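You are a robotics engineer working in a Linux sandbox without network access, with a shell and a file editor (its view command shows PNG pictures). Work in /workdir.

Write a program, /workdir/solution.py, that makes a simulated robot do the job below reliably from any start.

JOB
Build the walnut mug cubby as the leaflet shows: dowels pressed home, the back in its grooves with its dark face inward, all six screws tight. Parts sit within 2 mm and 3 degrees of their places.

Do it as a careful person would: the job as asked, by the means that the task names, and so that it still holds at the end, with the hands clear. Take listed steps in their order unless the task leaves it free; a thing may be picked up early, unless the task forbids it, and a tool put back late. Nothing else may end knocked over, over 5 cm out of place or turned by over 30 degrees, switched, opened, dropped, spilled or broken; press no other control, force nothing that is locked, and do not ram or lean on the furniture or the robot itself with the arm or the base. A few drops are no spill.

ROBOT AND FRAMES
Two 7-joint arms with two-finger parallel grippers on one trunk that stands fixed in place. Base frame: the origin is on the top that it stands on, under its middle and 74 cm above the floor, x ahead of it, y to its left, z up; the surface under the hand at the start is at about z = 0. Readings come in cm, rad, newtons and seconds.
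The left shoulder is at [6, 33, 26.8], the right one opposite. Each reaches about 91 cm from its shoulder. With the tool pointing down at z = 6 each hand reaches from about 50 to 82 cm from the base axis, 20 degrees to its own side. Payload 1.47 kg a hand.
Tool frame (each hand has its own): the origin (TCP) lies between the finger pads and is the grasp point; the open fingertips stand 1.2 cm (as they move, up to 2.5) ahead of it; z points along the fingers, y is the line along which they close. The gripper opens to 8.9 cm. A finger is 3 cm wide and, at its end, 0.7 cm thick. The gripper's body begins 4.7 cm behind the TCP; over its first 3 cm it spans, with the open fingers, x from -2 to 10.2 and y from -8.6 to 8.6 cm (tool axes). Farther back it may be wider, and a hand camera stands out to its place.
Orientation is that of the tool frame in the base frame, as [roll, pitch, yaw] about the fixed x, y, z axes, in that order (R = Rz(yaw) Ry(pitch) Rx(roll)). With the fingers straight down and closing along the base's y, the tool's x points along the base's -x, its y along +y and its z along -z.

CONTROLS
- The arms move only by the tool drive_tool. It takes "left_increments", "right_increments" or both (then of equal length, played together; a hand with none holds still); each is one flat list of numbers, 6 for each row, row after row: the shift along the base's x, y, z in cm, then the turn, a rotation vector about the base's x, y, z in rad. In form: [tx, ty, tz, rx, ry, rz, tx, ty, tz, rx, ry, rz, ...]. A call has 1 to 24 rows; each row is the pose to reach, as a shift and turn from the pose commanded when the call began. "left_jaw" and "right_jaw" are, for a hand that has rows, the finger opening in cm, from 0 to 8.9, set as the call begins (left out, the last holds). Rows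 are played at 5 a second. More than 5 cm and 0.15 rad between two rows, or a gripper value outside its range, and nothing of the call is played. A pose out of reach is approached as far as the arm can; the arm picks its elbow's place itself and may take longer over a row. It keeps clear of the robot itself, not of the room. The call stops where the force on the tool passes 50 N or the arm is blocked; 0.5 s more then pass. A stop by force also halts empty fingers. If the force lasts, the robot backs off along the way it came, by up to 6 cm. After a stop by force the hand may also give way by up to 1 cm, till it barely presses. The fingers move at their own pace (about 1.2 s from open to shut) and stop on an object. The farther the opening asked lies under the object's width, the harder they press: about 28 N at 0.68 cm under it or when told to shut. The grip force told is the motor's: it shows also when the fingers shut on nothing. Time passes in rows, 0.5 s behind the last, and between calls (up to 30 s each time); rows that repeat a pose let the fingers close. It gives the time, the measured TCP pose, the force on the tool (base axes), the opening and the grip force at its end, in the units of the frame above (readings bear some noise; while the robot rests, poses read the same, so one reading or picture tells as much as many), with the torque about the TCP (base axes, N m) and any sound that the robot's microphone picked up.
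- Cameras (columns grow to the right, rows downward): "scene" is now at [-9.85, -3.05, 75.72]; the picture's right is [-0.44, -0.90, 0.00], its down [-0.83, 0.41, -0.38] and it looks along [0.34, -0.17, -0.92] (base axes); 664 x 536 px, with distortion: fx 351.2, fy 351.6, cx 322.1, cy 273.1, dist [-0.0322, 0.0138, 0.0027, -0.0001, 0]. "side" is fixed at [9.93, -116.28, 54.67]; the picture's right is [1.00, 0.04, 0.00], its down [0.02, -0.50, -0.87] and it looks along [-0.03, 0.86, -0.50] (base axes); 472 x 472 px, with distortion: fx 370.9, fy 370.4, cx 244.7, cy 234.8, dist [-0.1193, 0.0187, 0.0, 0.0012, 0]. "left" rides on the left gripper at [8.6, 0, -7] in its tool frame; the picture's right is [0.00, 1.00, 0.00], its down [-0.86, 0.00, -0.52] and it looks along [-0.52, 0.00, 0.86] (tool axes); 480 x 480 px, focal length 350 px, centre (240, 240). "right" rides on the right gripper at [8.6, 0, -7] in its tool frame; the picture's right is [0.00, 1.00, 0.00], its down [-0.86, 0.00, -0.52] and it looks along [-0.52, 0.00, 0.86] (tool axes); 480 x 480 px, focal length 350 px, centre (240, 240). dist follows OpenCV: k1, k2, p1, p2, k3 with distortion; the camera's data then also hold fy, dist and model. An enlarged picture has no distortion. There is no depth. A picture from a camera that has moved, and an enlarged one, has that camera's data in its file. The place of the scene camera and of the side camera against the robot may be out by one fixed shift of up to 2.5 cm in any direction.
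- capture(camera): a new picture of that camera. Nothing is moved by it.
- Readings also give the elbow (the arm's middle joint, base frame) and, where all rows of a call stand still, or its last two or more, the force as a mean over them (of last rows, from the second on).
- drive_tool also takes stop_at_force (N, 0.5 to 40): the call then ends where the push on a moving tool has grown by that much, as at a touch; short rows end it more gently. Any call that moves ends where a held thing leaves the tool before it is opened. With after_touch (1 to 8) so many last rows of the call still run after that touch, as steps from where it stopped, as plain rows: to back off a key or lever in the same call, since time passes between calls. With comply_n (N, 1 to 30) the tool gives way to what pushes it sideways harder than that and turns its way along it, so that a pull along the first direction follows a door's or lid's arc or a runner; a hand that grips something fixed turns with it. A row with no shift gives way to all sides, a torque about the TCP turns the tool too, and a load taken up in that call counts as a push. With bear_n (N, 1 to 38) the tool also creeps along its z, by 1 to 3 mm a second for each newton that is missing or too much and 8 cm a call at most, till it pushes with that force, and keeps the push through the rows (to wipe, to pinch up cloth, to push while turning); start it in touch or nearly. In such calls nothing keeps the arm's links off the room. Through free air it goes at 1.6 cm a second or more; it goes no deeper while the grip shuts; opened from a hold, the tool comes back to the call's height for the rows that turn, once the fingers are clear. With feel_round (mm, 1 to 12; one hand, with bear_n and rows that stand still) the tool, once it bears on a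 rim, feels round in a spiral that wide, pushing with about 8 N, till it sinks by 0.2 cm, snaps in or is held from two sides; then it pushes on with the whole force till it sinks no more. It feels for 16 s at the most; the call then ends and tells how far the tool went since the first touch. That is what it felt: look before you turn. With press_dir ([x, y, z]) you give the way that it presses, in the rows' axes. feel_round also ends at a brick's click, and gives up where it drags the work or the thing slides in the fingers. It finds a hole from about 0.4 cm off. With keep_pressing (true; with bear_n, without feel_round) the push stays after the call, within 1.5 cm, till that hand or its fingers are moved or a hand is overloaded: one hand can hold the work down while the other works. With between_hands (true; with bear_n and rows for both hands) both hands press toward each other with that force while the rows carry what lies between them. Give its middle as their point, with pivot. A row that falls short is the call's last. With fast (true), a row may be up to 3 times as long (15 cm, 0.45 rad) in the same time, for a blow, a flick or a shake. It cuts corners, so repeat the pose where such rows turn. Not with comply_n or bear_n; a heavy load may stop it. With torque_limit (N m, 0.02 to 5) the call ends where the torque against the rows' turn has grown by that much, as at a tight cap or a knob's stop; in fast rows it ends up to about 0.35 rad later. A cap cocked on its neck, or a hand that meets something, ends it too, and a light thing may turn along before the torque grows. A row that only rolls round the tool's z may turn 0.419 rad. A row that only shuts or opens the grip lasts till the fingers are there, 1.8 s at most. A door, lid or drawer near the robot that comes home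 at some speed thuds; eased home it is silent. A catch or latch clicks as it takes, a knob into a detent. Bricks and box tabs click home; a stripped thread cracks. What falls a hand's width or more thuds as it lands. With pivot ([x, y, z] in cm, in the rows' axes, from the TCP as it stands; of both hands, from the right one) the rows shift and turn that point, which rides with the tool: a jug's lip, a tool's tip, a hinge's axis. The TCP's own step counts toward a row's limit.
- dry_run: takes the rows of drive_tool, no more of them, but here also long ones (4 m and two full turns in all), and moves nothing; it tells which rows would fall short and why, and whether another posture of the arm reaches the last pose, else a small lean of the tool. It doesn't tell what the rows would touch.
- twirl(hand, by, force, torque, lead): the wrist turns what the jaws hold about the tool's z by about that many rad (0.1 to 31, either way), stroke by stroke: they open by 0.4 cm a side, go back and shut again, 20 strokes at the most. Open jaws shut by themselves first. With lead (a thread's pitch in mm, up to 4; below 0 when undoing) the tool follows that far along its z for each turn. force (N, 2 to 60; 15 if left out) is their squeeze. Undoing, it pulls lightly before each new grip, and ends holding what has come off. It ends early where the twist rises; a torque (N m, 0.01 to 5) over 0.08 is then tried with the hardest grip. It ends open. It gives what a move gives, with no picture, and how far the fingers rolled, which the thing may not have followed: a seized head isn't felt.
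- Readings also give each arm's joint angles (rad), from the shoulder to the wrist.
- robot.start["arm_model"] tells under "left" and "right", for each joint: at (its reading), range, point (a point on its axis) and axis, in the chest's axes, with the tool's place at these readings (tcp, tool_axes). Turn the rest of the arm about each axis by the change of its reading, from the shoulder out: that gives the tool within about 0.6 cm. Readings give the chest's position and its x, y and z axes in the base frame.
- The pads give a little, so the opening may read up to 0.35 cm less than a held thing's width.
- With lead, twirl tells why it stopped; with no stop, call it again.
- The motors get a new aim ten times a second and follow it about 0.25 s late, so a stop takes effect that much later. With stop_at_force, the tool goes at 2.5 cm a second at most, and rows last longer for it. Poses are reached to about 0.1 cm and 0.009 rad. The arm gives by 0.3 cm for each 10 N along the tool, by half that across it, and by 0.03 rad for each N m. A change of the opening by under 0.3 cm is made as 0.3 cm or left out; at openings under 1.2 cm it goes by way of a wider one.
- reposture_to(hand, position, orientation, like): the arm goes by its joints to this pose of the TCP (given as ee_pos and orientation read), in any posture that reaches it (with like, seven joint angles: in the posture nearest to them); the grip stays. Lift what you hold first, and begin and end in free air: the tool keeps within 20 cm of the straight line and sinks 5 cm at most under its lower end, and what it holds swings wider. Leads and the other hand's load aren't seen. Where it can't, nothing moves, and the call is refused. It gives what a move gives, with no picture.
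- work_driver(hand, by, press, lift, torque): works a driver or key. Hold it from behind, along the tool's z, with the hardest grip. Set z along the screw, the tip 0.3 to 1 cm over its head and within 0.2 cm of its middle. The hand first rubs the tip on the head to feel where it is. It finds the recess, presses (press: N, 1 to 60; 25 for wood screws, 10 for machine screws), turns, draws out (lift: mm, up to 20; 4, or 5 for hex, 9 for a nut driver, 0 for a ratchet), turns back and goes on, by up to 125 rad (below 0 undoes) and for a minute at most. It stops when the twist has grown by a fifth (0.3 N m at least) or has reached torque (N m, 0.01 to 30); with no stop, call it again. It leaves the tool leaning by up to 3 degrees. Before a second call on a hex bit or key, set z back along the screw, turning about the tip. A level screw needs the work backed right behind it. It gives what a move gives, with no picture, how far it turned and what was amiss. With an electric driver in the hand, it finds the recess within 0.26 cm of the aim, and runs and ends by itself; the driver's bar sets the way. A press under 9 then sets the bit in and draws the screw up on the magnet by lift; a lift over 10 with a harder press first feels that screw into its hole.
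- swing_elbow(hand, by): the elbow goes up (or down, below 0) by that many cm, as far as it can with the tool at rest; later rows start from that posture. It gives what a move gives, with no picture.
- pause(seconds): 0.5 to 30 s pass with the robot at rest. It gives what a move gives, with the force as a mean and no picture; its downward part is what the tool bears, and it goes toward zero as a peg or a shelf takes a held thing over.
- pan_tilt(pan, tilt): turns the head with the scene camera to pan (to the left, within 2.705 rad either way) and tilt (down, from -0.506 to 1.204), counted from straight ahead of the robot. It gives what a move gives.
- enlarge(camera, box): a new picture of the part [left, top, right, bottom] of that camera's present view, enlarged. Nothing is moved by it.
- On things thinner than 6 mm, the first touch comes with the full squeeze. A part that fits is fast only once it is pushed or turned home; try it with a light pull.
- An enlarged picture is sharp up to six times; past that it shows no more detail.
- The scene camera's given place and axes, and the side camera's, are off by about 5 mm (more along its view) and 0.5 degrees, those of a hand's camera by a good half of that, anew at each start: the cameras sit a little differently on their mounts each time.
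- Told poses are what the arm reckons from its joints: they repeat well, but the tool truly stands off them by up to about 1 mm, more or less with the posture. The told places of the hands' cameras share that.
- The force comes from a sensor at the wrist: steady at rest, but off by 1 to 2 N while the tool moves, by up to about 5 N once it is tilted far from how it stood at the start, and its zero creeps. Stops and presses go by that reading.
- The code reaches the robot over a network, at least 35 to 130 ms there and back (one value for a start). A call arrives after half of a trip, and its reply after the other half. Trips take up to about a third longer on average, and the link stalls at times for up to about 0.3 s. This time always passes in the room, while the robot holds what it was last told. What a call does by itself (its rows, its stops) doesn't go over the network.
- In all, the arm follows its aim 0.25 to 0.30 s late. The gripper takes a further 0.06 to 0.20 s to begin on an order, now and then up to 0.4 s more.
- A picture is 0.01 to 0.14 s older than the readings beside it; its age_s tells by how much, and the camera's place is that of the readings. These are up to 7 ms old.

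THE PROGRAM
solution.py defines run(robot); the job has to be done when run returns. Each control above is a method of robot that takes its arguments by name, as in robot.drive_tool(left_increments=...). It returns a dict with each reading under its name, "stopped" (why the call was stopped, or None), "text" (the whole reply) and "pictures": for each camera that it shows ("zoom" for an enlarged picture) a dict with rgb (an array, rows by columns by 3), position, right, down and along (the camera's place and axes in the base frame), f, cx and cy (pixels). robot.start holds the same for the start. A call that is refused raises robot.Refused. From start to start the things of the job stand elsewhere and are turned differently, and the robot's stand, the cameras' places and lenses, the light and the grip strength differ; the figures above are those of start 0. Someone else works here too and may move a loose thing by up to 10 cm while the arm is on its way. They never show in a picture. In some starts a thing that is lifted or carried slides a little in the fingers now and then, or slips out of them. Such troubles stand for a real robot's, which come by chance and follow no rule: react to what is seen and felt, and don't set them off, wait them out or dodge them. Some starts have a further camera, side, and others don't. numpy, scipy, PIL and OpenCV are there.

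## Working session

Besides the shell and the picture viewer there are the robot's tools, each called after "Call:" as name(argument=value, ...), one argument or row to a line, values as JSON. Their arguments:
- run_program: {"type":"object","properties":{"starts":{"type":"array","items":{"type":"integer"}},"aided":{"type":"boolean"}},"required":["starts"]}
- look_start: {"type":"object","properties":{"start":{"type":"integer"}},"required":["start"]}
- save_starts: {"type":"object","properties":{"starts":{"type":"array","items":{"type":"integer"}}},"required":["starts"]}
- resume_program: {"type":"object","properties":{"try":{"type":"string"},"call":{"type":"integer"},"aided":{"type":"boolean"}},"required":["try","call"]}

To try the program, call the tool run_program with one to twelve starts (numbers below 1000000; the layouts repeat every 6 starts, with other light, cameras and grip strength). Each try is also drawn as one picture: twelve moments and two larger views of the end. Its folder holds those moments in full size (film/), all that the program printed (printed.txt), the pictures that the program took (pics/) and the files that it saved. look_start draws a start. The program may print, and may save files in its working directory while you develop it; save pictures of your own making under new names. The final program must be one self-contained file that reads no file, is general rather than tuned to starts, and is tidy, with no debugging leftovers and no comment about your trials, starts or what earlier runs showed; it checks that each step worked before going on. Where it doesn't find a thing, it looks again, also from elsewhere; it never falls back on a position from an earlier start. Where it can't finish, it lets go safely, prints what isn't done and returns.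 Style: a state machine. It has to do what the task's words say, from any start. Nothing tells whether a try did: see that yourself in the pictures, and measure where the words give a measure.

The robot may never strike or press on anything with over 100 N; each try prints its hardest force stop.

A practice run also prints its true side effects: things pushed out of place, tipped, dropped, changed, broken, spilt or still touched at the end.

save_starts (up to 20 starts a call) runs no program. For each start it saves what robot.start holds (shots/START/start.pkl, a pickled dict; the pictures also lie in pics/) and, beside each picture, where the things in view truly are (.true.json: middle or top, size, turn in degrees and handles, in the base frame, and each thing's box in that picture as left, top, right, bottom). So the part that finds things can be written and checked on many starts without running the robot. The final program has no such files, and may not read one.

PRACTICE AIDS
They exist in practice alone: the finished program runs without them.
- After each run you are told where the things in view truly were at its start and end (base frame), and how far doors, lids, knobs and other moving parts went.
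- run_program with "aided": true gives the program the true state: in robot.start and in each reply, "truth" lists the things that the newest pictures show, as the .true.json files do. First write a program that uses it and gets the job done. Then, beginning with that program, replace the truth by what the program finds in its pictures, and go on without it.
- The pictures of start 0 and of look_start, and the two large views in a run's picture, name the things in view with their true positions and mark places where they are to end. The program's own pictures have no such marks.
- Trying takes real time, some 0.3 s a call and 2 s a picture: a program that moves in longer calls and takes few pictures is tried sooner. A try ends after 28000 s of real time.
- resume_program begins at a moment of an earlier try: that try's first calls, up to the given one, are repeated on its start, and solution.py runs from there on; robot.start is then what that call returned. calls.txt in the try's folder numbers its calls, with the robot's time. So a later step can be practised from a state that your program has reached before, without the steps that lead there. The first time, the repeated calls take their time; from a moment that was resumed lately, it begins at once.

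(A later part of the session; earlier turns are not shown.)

```bash
cd /workdir/dev; cat a_core.py
```

```text
"""Builds the walnut mug cubby: dowels, sides, divider, back, top and six screws, in the leaflet's order.

Lengths are in cm, angles in rad, forces in N. A pose is a 4 x 4 matrix in the base frame.
"""
from collections import Counter

import cv2
import numpy as np
from scipy import ndimage
from scipy.optimize import least_squares

X, Y, Z = np.eye(3)
rad = np.radians


class Trouble(Exception):
    """A step did not work out."""


class Lost(Trouble):
    """A thing has left the fingers."""


class Astray(Trouble):
    """The bottom doesn't lie where it can be worked on."""


# ---------------------------------------------------------------- poses

def unit(v):
    v = np.asarray(v, float)
    return v / np.linalg.norm(v)


def turn(vector):
    return cv2.Rodrigues(np.array(vector, float))[0]


def turn_vector(R):
    skew = np.array([R[2, 1] - R[1, 2], R[0, 2] - R[2, 0], R[1, 0] - R[0, 1]]) / 2
    sine, cosine = np.linalg.norm(skew), (np.trace(R) - 1) / 2
    if sine < 1e-4:
        return skew if cosine > 0 else cv2.Rodrigues(np.array(R, float))[0].ravel()
    return skew / sine * np.arctan2(sine, cosine)


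def nearest_rotation(M):
    U, _, V = np.linalg.svd(M)
    return U @ V


def pose(point=(0, 0, 0), R=np.eye(3)):
    T = np.eye(4)
    T[:3, :3], T[:3, 3] = R, point
    return T


def flat(x, y, yaw, z=0.0):
    return pose((x, y, z), turn(yaw * Z))


def yaw_of(T):
    return np.arctan2(T[1, 0], T[0, 0])


def wrap(angle):
    return (angle + np.pi) % (2 * np.pi) - np.pi


def inverse(T):
    return pose(-T[:3, :3].T @ T[:3, 3], T[:3, :3].T)


def apply(T, points):
    return np.asarray(points, float) @ T[:3, :3].T + T[:3, 3]


def shifted(T, by):
    return pose(T[:3, 3] + by, T[:3, :3])


def drawn_back(T, by):
    """A tool pose moved back along its fingers."""
    return T @ pose((0, 0, -by))


def turned(T, vector, about):
    R = turn(vector)
    return pose(about + R @ (T[:3, 3] - about), R @ T[:3, :3])


def aimed(point, along, camera_side):
    """The tool pose at a point, with the fingers along one direction and the camera toward another."""
    z = unit(along)
    x = unit(np.asarray(camera_side, float) - z * (z @ camera_side))
    return pose(point, np.c_[x, np.cross(z, x), z])


def viewpoint(eye, target, up):
    """The tool pose that has its camera at the eye, looking at the target, with `up` at the top of the picture."""
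    along = unit(np.asarray(target, float) - eye)
    down = -unit(np.asarray(up, float) - along * (along @ up))
    return pose(eye, np.c_[np.cross(down, along), down, along]) @ inverse(MOUNT)


def difference(A, B):
    """The shift and the turn, in base axes, that take pose A to pose B."""
    return np.r_[B[:3, 3] - A[:3, 3], turn_vector(B[:3, :3] @ A[:3, :3].T)]


def moved(T, step):
    return pose(T[:3, 3] + step[:3], turn(step[3:]) @ T[:3, :3])


def between(A, B, shift, angle):
    """Evenly spaced poses after A up to B, at most this far apart."""
    step = difference(A, B)
    count = int(max(1, np.ceil(np.linalg.norm(step[:3]) / shift), np.ceil(np.linalg.norm(step[3:]) / angle)))
    return [moved(A, step * (i + 1) / count) for i in range(count)]


def from_angles(point, angles):
    return pose(point, turn(angles[2] * Z) @ turn(angles[1] * Y) @ turn(angles[0] * X))


def to_angles(T):
    yaw = yaw_of(T)
    R = turn(-yaw * Z) @ T[:3, :3]
    return [float(np.arctan2(-R[1, 2], R[1, 1])), float(np.arctan2(-R[2, 0], R[0, 0])), float(yaw)]


def floats(values):
    return [float(v) for v in np.ravel(values)]


# ---------------------------------------------------------------- the robot's shape

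MOUNT = pose((8.6, 0.0, -6.95), nearest_rotation(np.array([[0, 1, 0], [-.856, 0, -.517], [-.517, 0, .856]]).T))
FRAME, FOCAL = 480, 350
TIP = 2.55
WIDE_OPEN = 8.9
MAST = [(pose((0, 0, 3.5)), (5, 5, 3.5)), (pose((0, 0, 8.5)), (4, 2.8, 1.5)), (pose((-1, 0, 10.4)), (8.4, 2.7, 0.8)),
        (pose((-4.5, 0, 43), turn(-0.185 * Y)), (2.2, 2.2, 34))]
WALL = [(pose((79, 0, 50)), (10, 200, 100))]


def hand_balls(opening):
    """Balls (x, y, z, radius in the tool frame) that cover the gripper and its camera."""
    balls = [(0, 0, -15, 4.2), (-4, 0, -10.3, 2.6), (9.6, 0, -8.5, 2.1), (6.3, 0, -11, 1.5)]
    for s in (-1, 1):
        finger = s * (opening / 2 + 0.6)
        balls += [(0.4, 2.2 * s, -7.6, 3.3), (0.2, 1.2 * s, -11.5, 3.9), (0, s * (4.2 + 0.4 * opening), -5.3, 1.5),
                  (0, finger, -1.8, 1.6), (0, finger, 1.0, 1.6)]
    return np.array(balls, float)


def box_balls(T, half, spacing=2.5):
    """Balls that fill a board or a bar."""
    radius = min(half)
    axes = [np.linspace(radius - h, h - radius, int(np.ceil(2 * (h - radius) / spacing)) + 1) for h in half]
    points = np.stack(np.meshgrid(*axes), -1).reshape(-1, 3)
    return np.c_[apply(T, points), np.full(len(points), radius + 0.2)]


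def box_distance(points, T, half):
    outside = np.abs((points - T[:3, 3]) @ T[:3, :3]) - half
    return np.linalg.norm(np.maximum(outside, 0), axis=-1) + np.minimum(outside.max(-1), 0)


def ball_gap(points, radii, other_points, other_radii):
    apart = np.linalg.norm(points[..., :, None, :] - other_points[..., None, :, :], axis=-1)
    return (apart - radii[:, None] - other_radii).min((-1, -2))


class Arm:
    """Kinematics of one arm, for many postures at once."""

    def __init__(self, model, chest):
        self.zero = np.array(model["at"])
        self.low, self.high = np.array(model["range"]).T
        self.points = apply(chest, model["point"])
        self.axes = np.array([unit(a) for a in model["axis"]]) @ chest[:3, :3].T
        self.tool = chest @ pose(model["tcp"], nearest_rotation(np.array(model["tool_axes"]).T))
        self.skew = np.array([np.cross(np.eye(3), a) for a in self.axes])
        self.shoulder = self.points[0]
        shoulder, _, upper, elbow, wrist, _, flange = self.points
        fore = wrist + self.axes[4] * ((elbow - wrist) @ self.axes[4])
        along, up = self.tool[:3, 2], unit(upper - shoulder)
        inward, outward = np.sign(shoulder[1]) * self.axes[[1, 3]] * [[-1], [1]]
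        balls = [(0, shoulder * (1, 1, f), 5.3) for f in (0.1, 0.35, 0.6, 0.8, 1.0)] + [(0, shoulder + 4.5 * inward, 5.3)]
        self.column = len(balls)
        balls += [(1, shoulder + a * inward + b * up, 5.3) for a, b in ((8.8, 0), (8.8, 6), (7.5, 11), (0, 12), (0, 18), (0, 24))]
        self.root = len(balls)
        balls += [(2, elbow + a * outward, 5.5) for a in (-1.5, 3.5, 8.5)]
        balls += [(3, fore + 8 * outward + f * (wrist - fore), 4.8) for f in (0.05, 0.25)]
        balls += [(4, fore + f * (wrist - fore), 5.3) for f in (0.25, 0.43, 0.62, 0.8)]
        self.outer = len(balls)
        balls += [(4, wrist + s * self.axes[5], 5.0) for s in (-3, 3)]
        balls += [(5, flange - d * along, 4.3) for d in (12, 8, 4)]
        self.ball_links, self.ball_points, self.ball_radii = (np.array(v) for v in zip(*balls))

    def links(self, Q):
        R, t = np.tile(np.eye(3), (len(Q), 1, 1)), np.zeros((len(Q), 3))
        turns, shifts = [], []
        for point, K, change in zip(self.points, self.skew, (Q - self.zero).T):
            pivot = R @ point + t
            R = R @ (np.eye(3) + np.sin(change)[:, None, None] * K + (1 - np.cos(change))[:, None, None] * (K @ K))
            t = pivot - R @ point
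            turns.append(R)
            shifts.append(t)
        return np.stack(turns, 1), np.stack(shifts, 1)

    def forward(self, q):
        R, t = self.links(np.array([q]))
        return pose(t[0, -1], R[0, -1]) @ self.tool

    def balls(self, Q, on_tool):
        R, t = self.links(np.atleast_2d(Q))
        arm = np.einsum("nbij,bj->nbi", R[:, self.ball_links], self.ball_points) + t[:, self.ball_links]
        hand = np.einsum("nij,bj->nbi", R[:, -1], apply(self.tool, on_tool[:, :3])) + t[:, -1, None]
        return np.concatenate([arm, hand], 1), np.r_[self.ball_radii, on_tool[:, 3]]

    def room(self, Q):
        """How far each posture stays from the joints' limits; the elbow may come closer to its own."""
        return (np.minimum(Q - self.low, self.high - Q) + (0, 0, 0, 0.17, 0, 0, 0)).min(1)

    def solve(self, T, Q, steps, free=np.ones(7)):
        """Moves the postures Q toward the pose T; also tells which of them get there."""
        Q = np.array(Q, float)
        for _ in range(steps):
            R, t = self.links(Q)
            tcp, axes = R[:, -1] @ self.tool[:3, 3] + t[:, -1], R[:, -1] @ self.tool[:3, :3]
            twist = np.cross(axes.transpose(0, 2, 1), T[:3, :3].T).sum(1) / 2
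            error = np.c_[(T[:3, 3] - tcp) / 30, twist]
            A = np.einsum("nkij,kj->nki", R, self.axes)
            P = np.einsum("nkij,kj->nki", R, self.points) + t
            J = np.concatenate([np.cross(A, tcp[:, None] - P) / 30, A], 2) * free[:, None]
            move = (J @ np.linalg.solve(J.transpose(0, 2, 1) @ J + 1e-3 * np.eye(6), error[..., None]))[..., 0]
            move *= np.minimum(1, 0.5 / (np.abs(move).max(1) + 1e-9))[:, None]
            Q = np.clip(Q + move, self.low + 0.03, self.high - 0.03)
        upright = np.einsum("nij,ij->n", axes, T[:3, :3]) > 2
        return Q, upright & (np.linalg.norm(error, axis=1) < 2e-3)

    def postures(self, T):
        """Distinct postures that reach the pose T with the elbow up and the wrist bent the usual way."""
        rng = np.random.default_rng(0)
        seeds = rng.uniform([-1.8, -0.9, 0, 1.2, -2.6, 0.5, -2.8], [1.8, 0.8, 0, 2.8, 2.6, 2.4, 2.8], (70, 7))
        seeds[:, 2] = np.resize([0, 0, 0, 0.4, -0.4], len(seeds))
        Q, good = self.solve(T, seeds, 30, np.array([1, 1, 0, 1, 1, 1, 1.0]))
        found = []
        for q in Q[good & (Q[:, 5] > 0.2) & (Q[:, 3] > 0.6) & (np.abs(Q[:, 0]) < 2.3)]:
            if all(np.abs(q - other).max() > 0.1 for other in found):
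                found.append(q)
        return np.array(found).reshape(-1, 7)


class Hand:
    """One arm with its gripper and camera: it plans its ways and makes the robot's calls."""

    def __init__(self, cell, name):
        start = cell.robot.start
        chest = pose(start["chest position"], nearest_rotation(np.array(start["chest axes"]).T))
        self.cell, self.name = cell, name
        self.arm = Arm(cell.arm_model[name], chest)
        self.base = self.arm.shoulder * (1, 1, 0)
        self.side = np.sign(self.base[1])
        self.held, self.load = None, np.zeros((0, 4))
        self.camera_error, self.table_colour = np.eye(4), np.ones(3)
        self.rng = np.random.default_rng(1)
        self.aim = self.T

    def reading(self, key):
        return np.array(self.cell.reply[f"{self.name}_{key}"], float)

    @property
    def T(self):
        return from_angles(self.reading("ee_pos"), self.reading("orientation"))

    @property
    def q(self):
        return self.reading("joint angles")

    @property
    def opening(self):
        return float(self.reading("opening"))

    @property
    def force(self):
        return self.reading("wrist_force")

    @property
    def other(self):
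        return next(hand for hand in self.cell.hands if hand is not self)

    def carry(self, T=None, half=None):
        """Notes the box, in the tool frame, that the hand holds; without one, that it holds nothing."""
        self.held, self.load = (None, np.zeros((0, 4))) if T is None else ((T, half), box_balls(T, half))

    def outline(self, Q):
        return self.arm.balls(Q, np.r_[hand_balls(self.opening), self.load])

    # planning

    def clearance(self, Q, touching=False, alone=False):
        """The least gap to anything for each posture.

        With touching, the fingers and the load don't count; with alone, the other arm doesn't."""
        arm = self.arm
        points, radii = self.outline(Q)
        body = len(arm.ball_radii) + len(hand_balls(0))
        if touching:
            keep = np.r_[np.ones(len(arm.ball_radii), bool), hand_balls(0)[:, 2] < -7]
            points, radii = points[:, :body][:, keep], radii[:body][keep]
        moving, moving_radii = points[:, arm.column:], radii[arm.column:]
        slack = 2.7 * (np.arange(arm.column, len(radii)) < arm.root)  # the shoulder keeps to its way exactly
        gap = (moving[..., 2] - moving_radii).min(1)
        for T, half in self.cell.obstacles():
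            gap = np.minimum(gap, (box_distance(moving, T, half) - moving_radii + slack).min(1))
        other, other_radii = self.other.outline(self.other.q)
        count = arm.column if alone else body if touching else len(other_radii)
        gap = np.minimum(gap, ball_gap(moving, moving_radii, other[:, :count], other_radii[:count]))
        root = slice(0, arm.root)
        gap = np.minimum(gap, ball_gap(points[:, arm.outer:], radii[arm.outer:], points[:, root], radii[root]) + 1)
        if len(radii) > body:
            fore = slice(arm.root, arm.outer + 2)
            gap = np.minimum(gap, ball_gap(points[:, body:], radii[body:], points[:, fore], radii[fore]))
        return gap

    def strain(self, Q):
        """For each posture, how hard the load's weight turns it between the pads, against what they hold safely."""
        if not self.held:
            return np.zeros(len(Q))
        (T, half), down = self.held, -(self.arm.links(Q)[0][:, -1] @ self.arm.tool[:3, :3])[:, 2]
        return np.abs(np.cross(T[:3, 3], down)[:, 1]) * np.prod(half) / min(half) / 400

    def rate(self, poses, alone=False):
        """The best posture for the first pose from which straight moves reach the others, and its cost."""
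        arm = self.arm
        Q = arm.postures(poses[0])
        if not len(Q):
            return None, np.inf
        cost = 2.5 * np.abs(Q[:, 2]) + 0.1 * np.abs(Q - self.q).sum(1) + 2 * np.maximum(np.abs(Q[:, 1]) - 1.2, 0)
        gap, room, now = self.clearance(Q, alone=alone), arm.room(Q), Q
        cost[gap < 0.2] = np.inf
        for A, B in zip(poses, poses[1:]):
            for T in between(A, B, 4.0, 0.2):
                now, good = arm.solve(T, now, 6)
                near = self.clearance(now, True, alone)
                cost[~good | (near < -0.3)] = np.inf
                gap, room = np.minimum(gap, near + 1), np.minimum(room, arm.room(now))
        cost += 0.5 * np.maximum(2.5 - gap, 0) + 8 * np.maximum(0.25 - room, 0)
        best = int(np.argmin(cost))
        return Q[best], cost[best]

    def choose(self, options, good_enough=0.9, alone=False):
        """The index of the best of some pose sequences; earlier ones are preferred."""
        costs = []
        for poses in options:
            costs.append(self.rate(poses, alone)[1] + 0.1 * len(costs))
            if costs[-1] < good_enough:
                break
        if not np.isfinite(min(costs)):
            raise Trouble(f"the {self.name} hand can't reach its place")
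        return int(np.argmin(costs))

    def path(self, goal, margins):
        """Postures from the present one to the goal with free straight ways between them."""
        start, arm = self.q, self.arm
        ends = np.array([start, goal])
        end_gaps, most_strain = self.clearance(ends), max(1, *self.strain(ends) + 0.15)

        def free(a, b, margin):
            Q = np.linspace(a, b, int(np.abs(b - a).max() / 0.04) + 2)
            if self.strain(Q).max() > most_strain:
                return False
            from_ends = np.abs(Q[:, None] - ends).max(2)
            need = np.minimum(margin, (end_gaps - 0.15 + 6 * np.maximum(from_ends - 0.05, 0)).min(1))
            return all((self.clearance(Q[k::3]) >= need[k::3]).all() for k in range(min(3, len(Q))))

        def raised(q, height):
            T = arm.forward(q)
            if T[2, 3] > height - 2:
                return []
            Q, good = arm.solve(shifted(T, (height - T[2, 3]) * Z), [q], 25)
            return [Q[0]] if good[0] and Q[0, 5] > 0.2 else []

        for margin in margins:
            for height in (0, 16, 28, 38, 50):
                way = [start, *raised(start, height), *raised(goal, height), goal]
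                if all(free(a, b, margin) for a, b in zip(way, way[1:])):
                    if len(way) > 2 and free(way[0], way[2], margin):
                        del way[1]
                    return way
        return self.wander(start, goal, lambda a, b: free(a, b, 2.5))

    def wander(self, start, goal, free):
        """Grows a tree of postures from either end until they meet, and shortens the way through them."""
        trees = [[(start, None)], [(goal, None)]]
        for k in range(700):
            spread = (0.3 + k / 400) * np.array([1, .7, .1, 1, .6, .6, .8])
            sample = start + self.rng.random() * (goal - start) + self.rng.normal(size=7) * spread
            sample, tips = np.clip(sample, self.arm.low + 0.1, self.arm.high - 0.1), []
            sample[5] = max(sample[5], 0.4)
            for tree in trees:
                node = min(tree, key=lambda n: np.linalg.norm(n[0] - sample))
                reach = np.linalg.norm(sample - node[0])
                if free(node[0], sample):
                    tree.append((sample, node))
                    tips.append(tree[-1])
                elif reach > 0.35 and free(node[0], part := node[0] + (sample - node[0]) * 0.35 / reach):
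                    tree.append((part, node))
            if len(tips) == 2:
                break
        else:
            raise Trouble(f"the {self.name} hand finds no free way")
        halves = [[], []]
        for half, node in zip(halves, tips):
            while node is not None:
                half.append(node[0])
                node = node[1]
        way = halves[0][::-1] + halves[1][1:]
        for _ in range(40):
            i = self.rng.integers(1, len(way) - 1)
            middle = way[i] + self.rng.uniform(0.2, 0.6) * ((way[i - 1] + way[i + 1]) / 2 - way[i])
            if len(way) > 3 and free(way[i - 1], way[i + 1]):
                del way[i]
            elif free(way[i - 1], middle) and free(middle, way[i + 1]):
                way[i] = middle
        return way

    # moving

    def travel(self, T, *then):
        """Goes through free air to T, in a posture from which straight moves reach the further poses."""
        goal, cost = self.rate([T, *then])
        if not np.isfinite(cost):
            raise Trouble(f"the {self.name} hand can't reach its place")
        self.take_posture(goal)
        return goal

    def take_posture(self, goal):
        for margins in ((4.0, 2.5), (4.0, 2.5), (7.0, 5.0, 2.5), (9.0, 6.0, 2.5)):
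            way = self.path(np.array(goal), margins)
            if all(self.sweep(q) for q in way[1:]):
                return
        raise Trouble(f"the {self.name} hand doesn't get to its place")

    def sweep(self, goal):
        """Leads the tool along the way on which all joints turn evenly to this posture.

        The arm lets its elbow drift as it goes, so the elbow is set right wherever that comes to much."""
        pace, swing = (3.0, 0.11) if len(self.load) else (4.5, 0.14)
        poses = [self.arm.forward(q) for q in np.linspace(self.q, goal, 31)]
        steps = np.array([difference(A, B) for A, B in zip(poses, poses[1:])])
        effort = np.maximum(np.linalg.norm(steps[:, :3], axis=1) / pace, np.linalg.norm(steps[:, 3:], axis=1) / swing)
        effort = np.r_[0, np.cumsum(effort + 1e-6)]
        marks = np.interp(np.linspace(0, effort[-1], int(1.05 * effort[-1]) + 2)[1:], effort, np.linspace(0, 1, 31))
        rows, drifted = [], self.q
        for k, q in enumerate(self.q + np.outer(marks, goal - self.q), 1):
            rows.append(self.arm.forward(q))
            drifted = self.arm.solve(rows[-1], [drifted], 3)[0][0]
            if k == len(marks) or self.stray(drifted, q) > 1:
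                stopped = self.follow(rows, 4.9, 0.149)
                if stopped and "force" in stopped:
                    raise Trouble(f"the {self.name} hand met something on its way")
                if not stopped and self.stray(self.q, q) > (1 if k == len(marks) else 0.7):
                    self.reposture(q)
                if stopped or self.stray(self.q, q) > 1.3:
                    return False
                rows, drifted = [], self.q
        return True

    def stray(self, q, planned):
        """How far a posture is from the planned one with the same pose of the tool, against what does no harm."""
        (here, there), (gap, planned_gap) = self.outline([q, planned])[0], self.clearance([q, planned])
        return max(np.linalg.norm(here - there, axis=1).max() / 8, np.abs(q - planned)[3:].max() / 0.6,
                   (planned_gap - gap) / max(planned_gap - 1.5, 1.5))

    def reposture(self, q):
        T = self.arm.forward(q)
        try:
            self.cell.call("reposture_to", hand=self.name, position=floats(T[:3, 3]), orientation=to_angles(T),
                           like=floats(q))
            self.aim = self.T
        except self.cell.robot.Refused:
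            pass

    def drive(self, poses, **options):
        """One call of drive_tool through these poses; gives the reason why it fell short, or None."""
        options[f"{self.name}_increments"] = floats([difference(self.aim, T) for T in poses])
        stopped = self.cell.call("drive_tool", **options)["stopped"]
        off, free = difference(self.T, poses[-1]), "bear_n" not in options and np.linalg.norm(self.force) < 15
        if not stopped and free and (np.linalg.norm(off[:3]) > 1.5 or np.linalg.norm(off[3:]) > 0.1):
            stopped = "out of reach"
        self.aim = self.T if stopped or "bear_n" in options else poses[-1]
        return stopped

    def follow(self, poses, pace=3.0, swing=0.1, **options):
        """Goes straight from pose to pose, at most `pace` cm and `swing` rad a row."""
        rows = [T for A, B in zip([self.aim, *poses], poses) for T in between(A, B, pace, swing)]
        for batch in np.array_split(rows, (len(rows) + 23) // 24):
            stopped = self.drive(batch, **options)
            if stopped:
                return stopped
        return None

    def line(self, T, pace=3.0, swing=0.1):
        """Goes straight to T through free air and makes up for what it falls short."""
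        stopped = self.follow([T], pace, swing)
        for _ in range(2):
            off = difference(self.T, T)
            if stopped or (np.linalg.norm(off[:3]) < 0.13 and np.linalg.norm(off[3:]) < 0.012):
                break
            self.aim = self.T
            stopped = self.follow([T], pace, swing)
        if stopped:
            raise Trouble(f"the {self.name} hand was stopped: {stopped}")

    def touch(self, T, force, pace=0.5):
        """Goes straight toward T; tells whether something stopped it before."""
        return bool(self.follow([T], pace, 0.03, stop_at_force=force))

    def wiggle(self, T, sway):
        """Goes slowly to T while swaying to and fro."""
        step = difference(self.aim, T)
        self.drive([shifted(moved(self.aim, step * k / 24), np.sin(k * np.pi / 3) * sway) for k in range(1, 25)])

    def bear(self, force, direction, seconds=2.0, **options):
        return self.drive([self.aim] * min(24, int(5 * seconds)), bear_n=force, press_dir=floats(direction), **options)

    def weigh(self):
        """The upward force on the tool at rest."""
        self.cell.call("pause", seconds=1.0)
        return self.force[2]

    def jaw(self, opening):
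        self.drive([self.aim], **{f"{self.name}_jaw": float(opening)})

    def grasp(self, width):
        """Shuts the fingers; tells whether they hold something of this width."""
        self.jaw(0)
        return max(width - 0.36, 0.4 * width) < self.opening < width + 0.2

    def release(self, opening):
        self.carry()
        self.jaw(opening)

    def rise(self, by, pace=3.0):
        self.line(shifted(self.aim, by * Z), pace)

    def look(self, points=None, border=1.5):
        """A picture of this hand's camera; with points, of the part that holds them, enlarged."""
        self.cell.call("pause", seconds=0.5)
        if points is not None:
            in_camera = apply(inverse(self.T @ MOUNT), np.reshape(points, (-1, 3)))
            depth = np.maximum(in_camera[:, 2:], 1)
            pixels, reach = FRAME / 2 + FOCAL * in_camera[:, :2] / depth, FOCAL * border / depth
            low, high = np.clip([(pixels - reach).min(0), (pixels + reach).max(0)], 0, FRAME)
            size = max((high - low).max(), FRAME / 6)
            if size < 0.8 * FRAME:
                corner = np.clip((low + high - size) / 2, 0, FRAME - size)
                box = [int(v) for v in (*corner, *(corner + size))]
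                return self.view(self.cell.call("enlarge", camera=self.name, box=box)["pictures"]["zoom"])
        return self.view(self.cell.call("capture", camera=self.name)["pictures"][self.name])

    def view(self, picture):
        return View(picture, self.camera_error, self.table_colour, self.opening)

    def tool_in(self, view):
        """This hand's pose when a picture was just taken; its own camera tells that most exactly."""
        return view.tool if np.linalg.norm((view.tool - self.T)[:3, 3]) < 1 else self.T


class Cell:
    """The robot with both hands, and the boxes that they must keep clear of."""

    def __init__(self, robot):
        self.robot, self.reply = robot, robot.start
        self.arm_model = robot.start["arm_model"]
        self.boxes = {"mast": MAST, "wall": WALL}
        self.hands = [Hand(self, "left"), Hand(self, "right")]

    def call(self, name, **arguments):
        reply = getattr(self.robot, name)(**arguments)
        if "left_ee_pos" in reply:
            self.reply = reply
        for hand in self.hands:
            if hand.held and hand.opening < 0.8 * min(hand.held[1]):
                hand.carry()
                hand.aim = hand.T
                raise Lost(f"what the {hand.name} hand held has slipped out")
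        return reply

    def obstacles(self):
        return [(T, np.array(half)) for boxes in self.boxes.values() for T, half in boxes]
```

```bash
cd /workdir/dev; sed -n 1,480p d_job.py
```

```text
# ---------------------------------------------------------------- the job

class Job(Table):
    """The states of the job. Each does one step, checks it and gives the next state; after a Trouble it is tried again."""

    TRIES = 6

    def __init__(self, robot):
        super().__init__(robot)
        self.dowels, self.screws = [], []
        self.part = self.hole = self.spot = None
        self.holster = self.driver = self.screw_on = self.worked = self.stalled = None
        self.bit_error = np.zeros(3)
        self.visits, self.tries, self.pending = Counter(), 0, self.calibrate

    @property
    def again(self):
        return self.tries > 1

    def enter(self, state):
        """Counts the tries at a state since the last progress, and gives up after too many."""
        key = state.__name__, len(self.built), len(self.filled)
        self.visits[key] += 1
        self.tries = self.visits[key]
        return state if self.tries <= self.TRIES else self.give_up

    def next_step(self):
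        """Chooses the leaflet's next step."""
        for self.part in PLACE:
            for self.hole in HOLES.get(self.part, ()):
                if self.hole not in self.filled:
                    return self.fetch_dowel
            if self.part not in self.built:
                return self.fetch_board
        for self.hole in SCREW_HOLES:
            if self.hole not in self.filled:
                return self.fetch_screw if self.main.held else self.fetch_driver
        return self.return_driver if self.main.held else self.finish

    # getting ready

    def survey(self):
        """Both hands look over the whole table from above."""
        cell = self.cell
        left, right = cell.hands
        cell.boxes["unseen"] = [(pose((45, 0, 10)), (30, 100, 10)), (pose((50, 0, 13.5)), (25, 100, 13.5))]
        for hand in cell.hands:
            hand.jaw(WIDE_OPEN)
            hand.follow([shifted(hand.T, max(40 - hand.T[2, 3], 0) * Z)], 4.5)
        pictures = {left: [], right: []}
        for x, step in ((30, 0), (38, 14), (24, -14)):
            for hand, y in ((left, 66), (right, -2), (right, -34), (right, -66), (left, 34)):
                y = np.clip(y + step, -70, 70)
                hand.travel(viewpoint((x, y, 60), (x, y, 0), X))
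                pictures[hand].append(hand.look().picture)
            for hand in cell.hands:
                hand.table_colour = table_colour([hand.view(picture) for picture in pictures[hand]])
            views = [hand.view(picture) for hand in cell.hands for picture in pictures[hand]]
            for thing in SEARCH:
                if thing not in self.place and (thing != "block" or "driver" in self.place):
                    self.search(thing, views, self.place["driver"][:3, 3] if thing == "block" else None, 8.0)
            if len(self.place) == len(SEARCH):
                break
        else:
            raise Trouble("not found: " + ", ".join(thing for thing in SEARCH if thing not in self.place))
        del cell.boxes["unseen"]
        self.main, self.far = (left, right) if self.place["cubby"][1, 3] > 0 else (right, left)
        self.park(self.far)
        return self.square_up

    def square_up(self):
        """Slides the bottom to the building site under the shut fingertips."""
        hand = self.far if self.main.held else self.main
        for tolerance in np.linspace(0.6, 1.7, 12):
            self.find("cubby")
            spots, misses = self.off_site()
            log("site", self.building_site(), "cubby", self.place["cubby"], misses)
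            if misses.max() < tolerance:
                return self.pending
            spot = spots[0] if misses[0] > 2.0 else spots[np.argmax(misses)]
            start, goal = apply(self.place["cubby"], spot), apply(self.building_site(), spot)
            if hand is self.far:
                self.park(self.main)
            inward = unit((hand.base - start) * (1, 1, 0))
            presses = [aimed(start + 0.6 * Z, lean * inward - Z, turn(heading * Z) @ inward) @ pose((0, 0, -TIP))
                       for lean in (0.2, 0.35, 0.6) for heading in rad((180, 90, -90))]
            ways = [[shifted(press, 4 * Z), press, shifted(press, goal - start)] for press in presses]
            hand.jaw(0)
            above, press, end = ways[hand.choose(ways)]
            hand.travel(above, press, end)
            hand.line(shifted(press, Z))
            if hand.touch(shifted(press, -0.9 * Z), 4):
                hand.drive([hand.aim] * 4 + between(hand.aim, shifted(hand.aim, goal - start), 0.6, 0.1)[:20],
                           bear_n=14, press_dir=floats(-Z))
            hand.rise(6)
            hand.jaw(WIDE_OPEN)
            if hand is self.far:
                self.park(hand)
        raise Trouble("the bottom doesn't come to lie where it can be worked on")

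    def calibrate(self):
        """Finds how the main hand's camera sits on its mount, from looks at the bottom from several sides."""
        hand, T, views = self.main, self.place["cubby"], []
        for eye, up in (((0, 0, 36), X), ((13, 0, 30), X), ((3, 17, 30), Y), ((3, -17, 30), -Y)):
            hand.travel(viewpoint(apply(T, eye), apply(T, (0, 0, THICK)), up))
            views.append(hand.look())

        def camera(k):
            return lambda n: shifted(views[k].told @ moved(np.eye(4), n[3:9]), n[9 + 3 * k:12 + 3 * k])

        sightings = [sighting for k, view in enumerate(views) for sighting in self.sightings("cubby", view, camera(k))]
        fit = Fit(sightings, (1, 1, 0.05, *[0.3] * 3, *[0.006] * 3, *[0.04] * 3 * len(views)), 1.0)
        log("calibration", fit.numbers[:9], fit.supports, fit.doubt[:9])
        if min(fit.supports[::2]) < 0.5:
            return self.square_up
        hand.camera_error = moved(np.eye(4), fit.numbers[3:9])
        self.note("cubby", T @ flat(*fit.numbers[:3]))
        return self.sort_pins

    def sort_pins(self):
        """Tells the screws in the stand from the dowels by their colour."""
        self.find("stand")
        heads = apply(self.place["stand"], [(*pin, SCREW_HEAD) for pin in PINS])
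        view = self.main.look(heads)
        redness = sample(view.red, view.project(heads))
        order = np.argsort(redness)
        log("pins", redness)
        if redness[order[6]] - redness[order[5]] < 0.04:
            raise Trouble("the screws can't be told from the dowels")
        self.screws, self.dowels = [PINS[k] for k in order[:6]], [PINS[k] for k in order[6:]]
        return self.next_step()

    # pressing and feeling with the shut fingertips

    def press_home(self, spot, R, force, sway=None):
        """Presses down on a spot, rocking along `sway`; tells whether it went home."""
        hand, home = self.main, pose(spot, R) @ pose((0, 0, -TIP))
        hand.line(shifted(home, 2.6 * Z))
        hand.jaw(0)
        rest, stalls = hand.force, 0
        hand.touch(shifted(home, -0.3 * Z), 3, 0.3)
        for _ in range(20):
            before, push = hand.T[2, 3], hand.force - rest
            goal = shifted(hand.aim, np.r_[0.035 * push[:2], -np.clip(0.025 * (force + 2 - push[2]), -0.3, 0.6)])
            rows, firm = between(hand.aim, goal, 0.25, 0.1), push[2] > 0.8 * force
            if firm and sway is not None:
                rows += [shifted(goal, np.sin(k * np.pi / 4) * sway) for k in range(1, 17)] + [goal]
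            stopped = hand.drive(rows)
            height = hand.T[2, 3] - home[2, 3]
            log("   press", hand.force - rest, "height", height, stopped)
            stalls += firm and hand.T[2, 3] > before - 0.04
            if stopped or height < -0.8 or stalls > (height > 0.05) * 2:
                break
        log("pressed", height, hand.force - rest, stopped)
        hand.line(shifted(home, 3.5 * Z), 1.0)
        return -0.75 < height < 0.12

    def upright_at(self, point):
        """The tool's pose with the shut fingertips on a point of the cubby."""
        T = self.place["cubby"]
        return aimed(apply(T, point), -Z, T[:3, 0]) @ pose((0, 0, -TIP))

    def height_at(self, point, force, start=1.5):
        """How far above a point of the cubby the shut fingertips meet something, pushing with this force."""
        hand, home = self.main, self.upright_at(point)
        hand.jaw(0)
        hand.travel(shifted(home, (start + 3) * Z), home)
        hand.line(shifted(home, start * Z))
        hand.touch(shifted(home, -0.8 * Z), force, 0.2)
        height = hand.T[2, 3] - home[2, 3]
        log("height", point, height)
        hand.line(shifted(home, (start + 3) * Z))
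        return height

    # the dowels

    def fetch_dowel(self):
        hand = self.main
        pin = min(self.dowels, key=lambda pin: np.linalg.norm(apply(self.place["stand"], (*pin, 0)) - hand.base))
        headings = [heading + twist for twist in rad((0, 15, -15)) for heading in self.outward("stand", pin, 4)]
        hand.jaw(1.9)
        grip, _ = self.approach("stand", [flat(*pin, h, DOWEL_TOP - DOWEL / 2) @ DOWEL_GRIP for h in headings], 6)
        hand.line(drawn_back(grip, 1.8))
        hand.touch(grip, 5)
        if hand.T[2, 3] > grip[2, 3] + 0.35 or not hand.grasp(2 * DOWEL_HALF[0]):
            hand.jaw(1.9)
            hand.line(drawn_back(grip, 6))
            raise Trouble("the fingers don't get the dowel")
        hand.carry(inverse(hand.T) @ grip @ inverse(DOWEL_GRIP), DOWEL_HALF)
        self.dowels.remove(pin)
        hand.follow([shifted(hand.aim, 2.1 * Z), drawn_back(shifted(hand.aim, 2.1 * Z), 4)], 1.0)
        return self.set_dowel

    def set_dowel(self):
        """Puts the dowel into its hole as far as the fingers can push it."""
        hand, hole = self.main, self.hole
        rims = [flat(*hole[:2], heading, THICK + DOWEL / 2) @ inverse(hand.held[0]) for heading in self.outward("cubby", hole, 12)]
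        rim, view = self.approach("cubby", rims, 4)
        slide = dowel_slide(view, view.tool @ hand.held[0])
        if abs(slide) > 0.15:
            hand.carry(hand.held[0] @ pose(-slide * Z), DOWEL_HALF)
            rim = shifted(rim, slide * Z)
        hand.line(shifted(rim, 0.5 * Z))
        hand.touch(shifted(rim, -0.9 * Z), 4, 0.15)
        log("sunk", rim[:3, 3] - hand.T[:3, 3])
        if hand.T[2, 3] > rim[2, 3] - 0.28:
            hand.bear(8, -Z, feel_round=4)
            log("felt", rim[:3, 3] - hand.T[:3, 3], self.cell.reply["stopped"])
        if hand.T[2, 3] > rim[2, 3] - 0.28 or np.linalg.norm((hand.T - rim)[:2, 3]) > 0.7:
            hand.rise(4)
            raise Trouble("the dowel doesn't find its hole")
        if hand.T[2, 3] > rim[2, 3] - 1.0:
            hand.touch(shifted(hand.aim, (rim[2, 3] - 1.4 - hand.T[2, 3]) * Z), 11, 0.1)
        log("pushed", rim[:3, 3] - hand.T[:3, 3])
        self.spot = inverse(self.place["cubby"]) @ pose((*(hand.T @ hand.held[0])[:2, 3], DOWEL_HOME), hand.aim[:3, :3])
        hand.release(2.0)
        hand.rise(2.5)
        return self.press_dowel

    def press_dowel(self):
        hand = self.main
        if self.again:
            self.approach("cubby", [self.spot @ pose((0, 0, -TIP))], 6)
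        spot = self.place["cubby"] @ self.spot
        if not self.press_home(spot[:3, 3], spot[:3, :3], 34 if self.again else 27):
            raise Trouble("the dowel isn't home")
        self.filled.append(self.hole)
        return self.next_step()

    # boards in the hands

    def fetch_board(self):
        hand, part = self.main, self.part
        thickness = 2 * min(HALF[part])
        self.find("rack")
        hand.jaw(thickness + 1.6)
        _, view = self.approach("rack", [in_rack(part) @ RACK_GRIP[part]], 12)
        grip = self.locate_in_rack(part, view) @ RACK_GRIP[part]
        hand.line(shifted(grip, 5 * Z))
        hand.touch(grip, 6)
        log("at board", hand.T[:3, 3] - grip[:3, 3])
        if hand.T[2, 3] > grip[2, 3] + 0.7 or not hand.grasp(thickness):
            hand.jaw(thickness + 1.6)
            hand.rise(8)
            raise Trouble(f"the fingers don't get the {part}")
        hand.carry(pose(apply(inverse(hand.T), grip[:3, 3]) * (1, 0, 1)) @ inverse(RACK_GRIP[part]), HALF[part])
        self.racked.remove(part)
        self.note("rack")
        return self.lift_board

    def lift_board(self):
        hand = self.main
        others = max(corners(*box)[:, 2].max() for box in self.shapes("rack"))
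        for height, pace in ((RACK_FLOOR + 5, 1.0), (others + 4, 2.0)):
            lowest = corners(*self.loads()[0])[:, 2].min()
            hand.rise(max(height - lowest, 0), pace)
        return {"back": self.start_back, "top": self.pass_top}.get(self.part, self.pass_foot)

    def meeting(self, x, y, heading):
        """A board's pose in the air between the arms, lying flat with its z toward the main arm's side."""
        side = self.main.side
        along, across = (np.array([np.cos(a), side * np.sin(a), 0]) for a in (rad(heading), rad(heading + 90)))
        return pose((x, y * side, 42), np.c_[across, np.cross(along, across), along])

    def hand_over(self, giver, meetings, grip):
        """The giver holds the board at one of the meetings, and the other hand takes it there by this grip."""
        taker = giver.other
        if giver.held:
            if self.again:
                self.park(taker)
            holds = [T @ inverse(giver.held[0]) for T in meetings]
            hold = holds[giver.choose([[T, drawn_back(T, 8)] for T in holds])]
            giver.travel(hold, drawn_back(hold, 8))
            T = giver.T @ giver.held[0] @ grip
            taker.jaw(4.5)
            taker.travel(shifted(drawn_back(T, 8), 7 * Z), drawn_back(T, 8), T)
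            views = [taker.look()]
            self.measure_held(giver, views)
            taker.line(drawn_back(giver.T @ giver.held[0] @ grip, 8))
            self.measure_held(giver, views + [taker.look()])
            board, half = giver.T @ giver.held[0], giver.held[1]
            T = board @ grip
            taker.line(drawn_back(T, 5))
            taker.touch(T, 6)
            log("took", apply(inverse(T), taker.T[:3, 3]), taker.force)
            if np.linalg.norm((taker.T - T)[:3, 3]) > 0.8 or not taker.grasp(THICK):
                taker.jaw(4.5)
                taker.line(drawn_back(T, 8))
                raise Trouble(f"the {taker.name} hand doesn't get the {self.part}")
            taker.carry(inverse(taker.T) @ board, half)
            giver.release(4.5)
        giver.line(drawn_back(giver.aim, 8))

    # the sides and the divider

    def pass_foot(self):
        self.hand_over(self.main, [self.meeting(43, 0, 75), self.meeting(43, -8, 60)], FOOT_GRIP)
        return self.pass_head

    def pass_head(self):
        self.hand_over(self.far, [self.meeting(43, 0, 90), self.meeting(43, -8, 90)], HEAD_GRIP)
        return self.set_upright

    def set_upright(self):
        """Sets a side or the divider on its dowels, and lets go only once it is stuck on them."""
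        hand, part, seat = self.main, self.part, pose(PLACE[self.part])
        self.park(self.far)
        aside = shifted(seat, (2.2, 4 * hand.side, 0) if part == "divider" else (0, 5 * np.sign(seat[1, 3]), 0))
        _, view = self.approach("cubby", [aside @ inverse(hand.held[0])], 4.0)
        self.measure_held(hand, [view, hand.look(apply(hand.T @ hand.held[0], np.array(HALF[part]) * (1, 0, -1)), 4)])
        on_dowels = self.place["cubby"] @ shifted(seat, (DOWEL_HOME - THICK) * Z) @ inverse(hand.held[0])

        def sink(x, y):
            T = shifted(on_dowels, self.place["cubby"][:3, :2] @ (x, y))
            hand.line(shifted(T, 1.2 * Z))
            hand.line(shifted(T, 0.5 * Z))
            hand.touch(shifted(T, -1.9 * Z), 9, 0.12)
            depth = T[2, 3] - hand.T[2, 3]
            log("sink", x, y, depth)
            return depth

        hanging = hand.weigh()
        beside_holes = sink(1.0, 0)
        for offset in ((0, 0), (0.13, 0), (-0.13, 0), (0, 0.12), (0, -0.12), (0.26, 0), (-0.26, 0)):
            if abs(beside_holes) > 0.6:
                break
            hand.rise(0.8)
            deep = sink(*offset) > beside_holes + 0.11
            hand.touch(shifted(hand.aim, -1.6 * Z), 16, 0.12)
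            log("second touch", on_dowels[:3, 3] - hand.T[:3, 3])
            deep = deep and on_dowels[2, 3] - hand.T[2, 3] > beside_holes + 0.36
            if deep or self.sticks(hanging):
                hand.release(4)
                self.add_part(part)
                return self.press_upright
        hand.rise(4, 0.5)
        raise Trouble(f"the {part} doesn't go onto its dowels")

    def sticks(self, hanging):
        """Whether a light pull finds more than the force with which the board hung free; if so, it is pushed back."""
        hand = self.main
        hand.drive([shifted(hand.aim, 0.3 * Z)])
        pull = hanging - hand.weigh()
        log("pull", pull, hand.T[2, 3] - hand.aim[2, 3])
        return pull > 1.3 and hand.touch(shifted(hand.aim, -1.6 * Z), 16, 0.12)

    def press_upright(self):
        hand, middle = self.main, (0, PLACE[self.part][1], UPPER)
        hand.rise(max(UPPER + TIP + 3 - hand.T[2, 3], 0))
        if self.again:
            self.approach("cubby", [inverse(self.place["cubby"]) @ self.upright_at(middle)], 8)
        T = self.place["cubby"]
        if not self.press_home(apply(T, middle), self.upright_at(middle)[:3, :3], 36, 0.6 * T[:3, 0]):
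            raise Trouble(f"the {self.part} isn't home")
        self.find("cubby")
        return self.next_step()

    # the back

    def measure_back(self, reach=0.8):
        """How deep the back's left and right corner lie in their grooves."""
        _, y, z = HALF["back"]
        back = self.measure_over(self.main, (0.5, 0.03, 1, 0.003, 0.08, 0.003), reach)
        return UPPER - apply(back, [(0, y, -z), (0, -y, -z)])[:, 2]

    def back_at(self, lead, x, y, z, tilt):
        """The tool's pose with the back's leading corner this far from its groove's mouth, and the other one higher."""
        corner = pose((PLACE["back"][0] + x, lead * (HALF["back"][1] + y), UPPER + z), turn(-lead * tilt * X))
        middle = corner @ pose((0, -lead * HALF["back"][1], HALF["back"][2]))
        return self.place["cubby"] @ middle @ inverse(self.main.held[0])

    def start_back(self):
        """Works the back's lower corners into the grooves, one after the other."""
        hand = self.main
        if self.again:
            hand.rise(max(self.back_at(1, 0, 0, 4, 0)[2, 3] - hand.T[2, 3], 0), 0.5)
            self.park(self.far)
            self.find("cubby")
        hand.travel(self.back_at(1, 0, 0, 4, 0), self.back_at(1, 0, 0, -14, 0))
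        self.watch(self.far, (6.5, 0, 22), [((-14, -8, 44), -X), ((-12, -8, 40), -X)])
        sway = 0.33 * self.place["cubby"][:3, 0]
        for k, x in enumerate((0, 0, 0, 0.1, -0.1, 0.1, -0.1, 0, 0.2, -0.2)):
            lead = (1, -1)[k // 2 % 2]
            self.measure_back(3.0)
            hand.line(self.back_at(lead, x, -0.25, 1.0, 0.03))
            self.measure_back()
            hand.line(self.back_at(lead, x, -0.25, 0.3, 0.03))
            hand.wiggle(self.back_at(lead, x, -0.25, -0.6, 0.035), sway)
            if self.measure_back()[(1 - lead) // 2] > 0.3:
                hand.follow([self.back_at(lead, x, 0.25, -0.6, 0.03)], 0.15)
                for z, tilt in ((-0.75, 0.024), (-0.85, 0.016), (-1.0, 0.009)):
                    hand.wiggle(self.back_at(lead, x, 0.25, z, tilt), sway)
                if self.measure_back(1.5).min() > 0.25:
                    return self.lower_back
            hand.rise(2.5, 0.5)
        raise Trouble("the back doesn't find its grooves")

    def lower_back(self):
        """Leads the back down its grooves as far as the fingers clear the divider, and lets it slide home."""
        hand = self.main
        self.park(self.far)
        low = self.back_at(1, 0, 0, -14, 0)
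        low = shifted(low, (UPPER + TIP + 0.2 - low[2, 3]) * Z)
        for goal in (self.back_at(1, 0, 0, -3, 0), self.back_at(1, 0, 0, -8, 0), low):
            if goal[2, 3] < hand.T[2, 3]:
                hand.touch(goal, 12)
                log("lowering", hand.T[2, 3] - goal[2, 3], hand.force)
        if hand.T[2, 3] > low[2, 3] + 3:
            return self.start_back
        hand.release(1.2)
        self.add_part("back")
        return self.seat_back

    def seat_back(self):
        """Presses the back's upper edge down on both sides of the divider."""
        hand, (x, _, z) = self.main, np.add(PLACE["back"], (0, 0, HALF["back"][2]))
        hand.rise(max(z + TIP + 7 - hand.T[2, 3], 0))
        if self.again:
            self.find("cubby")
        if max(self.height_at((x, y, z), 16 if self.again else 8, 4.5) for y in (8, -8)) > 0.1:
            raise Trouble("the back isn't home")
        return self.next_step()

    # the top

    def pass_top(self):
        """Hands the top over, aslant by its front edge, so that the far hand reaches its place with it."""
        side = self.main.side
        options = [(y, rad(heading) - side * yaw_of(self.place["cubby"])) for y in (-9.3, -11.5) for heading in (59, 56, 63)]
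        grips = [aimed((-7.1, y * side, 0), (np.cos(slant), side * np.sin(slant), 0), -X) for y, slant in options]
        best = self.far.choose([self.top_way(grip) for grip in grips], 2.0, alone=True)
        log("top grip", best, options[best])
        meetings = [flat(x, y * side, side * (rad(heading) - options[best][1]), 44) for x, y, heading in ((38, 0, 110), (36, 8, 115))]
        self.hand_over(self.main, meetings, grips[best])
        return self.turn_top

    def turn_top(self):
        self.park(self.main)
        for posture in WRIST_TURN:
            self.far.take_posture(posture)
        return self.lay_top

    def top_at(self, x, y, z):
        return self.place["cubby"] @ pose(np.add(PLACE["top"], (x, y, z))) @ inverse(self.far.held[0])

    def measure_top(self):
        """How far the held top is off its place; the cubby is taken as known, as the top hides it."""
        return difference(pose(PLACE["top"]), self.measure_over(self.far, TOP_SPREAD, 0.5, (1e-4,) * 3))

    def way_out(self, T):
        """The far hand's way from the top's front edge into free air."""
        return [shifted(drawn_back(T, 6.5), by) for by in ((0, 0, 0), (0, 0, 7), (3, -5 * self.main.side, 11))]

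    def top_way(self, grip):
        """The far hand's way to the top's place with this grip, and out again."""
        above = ((-2.5, -3 * self.main.side, 4), (0, 0, 2), (0, 0, 0))
        way = [self.place["cubby"] @ pose(np.add(PLACE["top"], by)) @ grip for by in above]
        return way + self.way_out(way[-1])

    def lay_top(self):
        """Lays the top on the back's edge and slides it on until its groove drops over that."""
        hand = self.far
        if self.again:
            hand.rise(max(self.top_at(0, 0, 4)[2, 3] - hand.T[2, 3], 0), 0.5)
            hand.take_posture(WRIST_TURN[-1])
            self.find("cubby")
            self.park(self.main)
        hand.travel(*self.top_way(inverse(hand.held[0])))
        self.watch(self.main, (0, -1, UPPER), [((4, 2, 55), X), ((4, 4, 55), Y)])
        self.measure_over(hand, TOP_SPREAD, 3.0)
        for z in (2.0, 1.0):
            hand.line(self.top_at(-0.45, 0, z))
            self.measure_top()
        axes = self.place["cubby"][:3, :3]
        hand.touch(self.top_at(-0.45, 0, 0.05), 9, 0.15)
        off = self.measure_top()
        for goal, twist in ((0.2, 0), (-0.35, 0), (0.3, 0.004), (-0.4, -0.004), (0.45, 0), (-0.5, 0.008), (0.5, -0.008), (-0.5, 0)):
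            T = turned(hand.aim, (twist - off[5]) * Z, apply(self.place["cubby"], PLACE["top"]))
```

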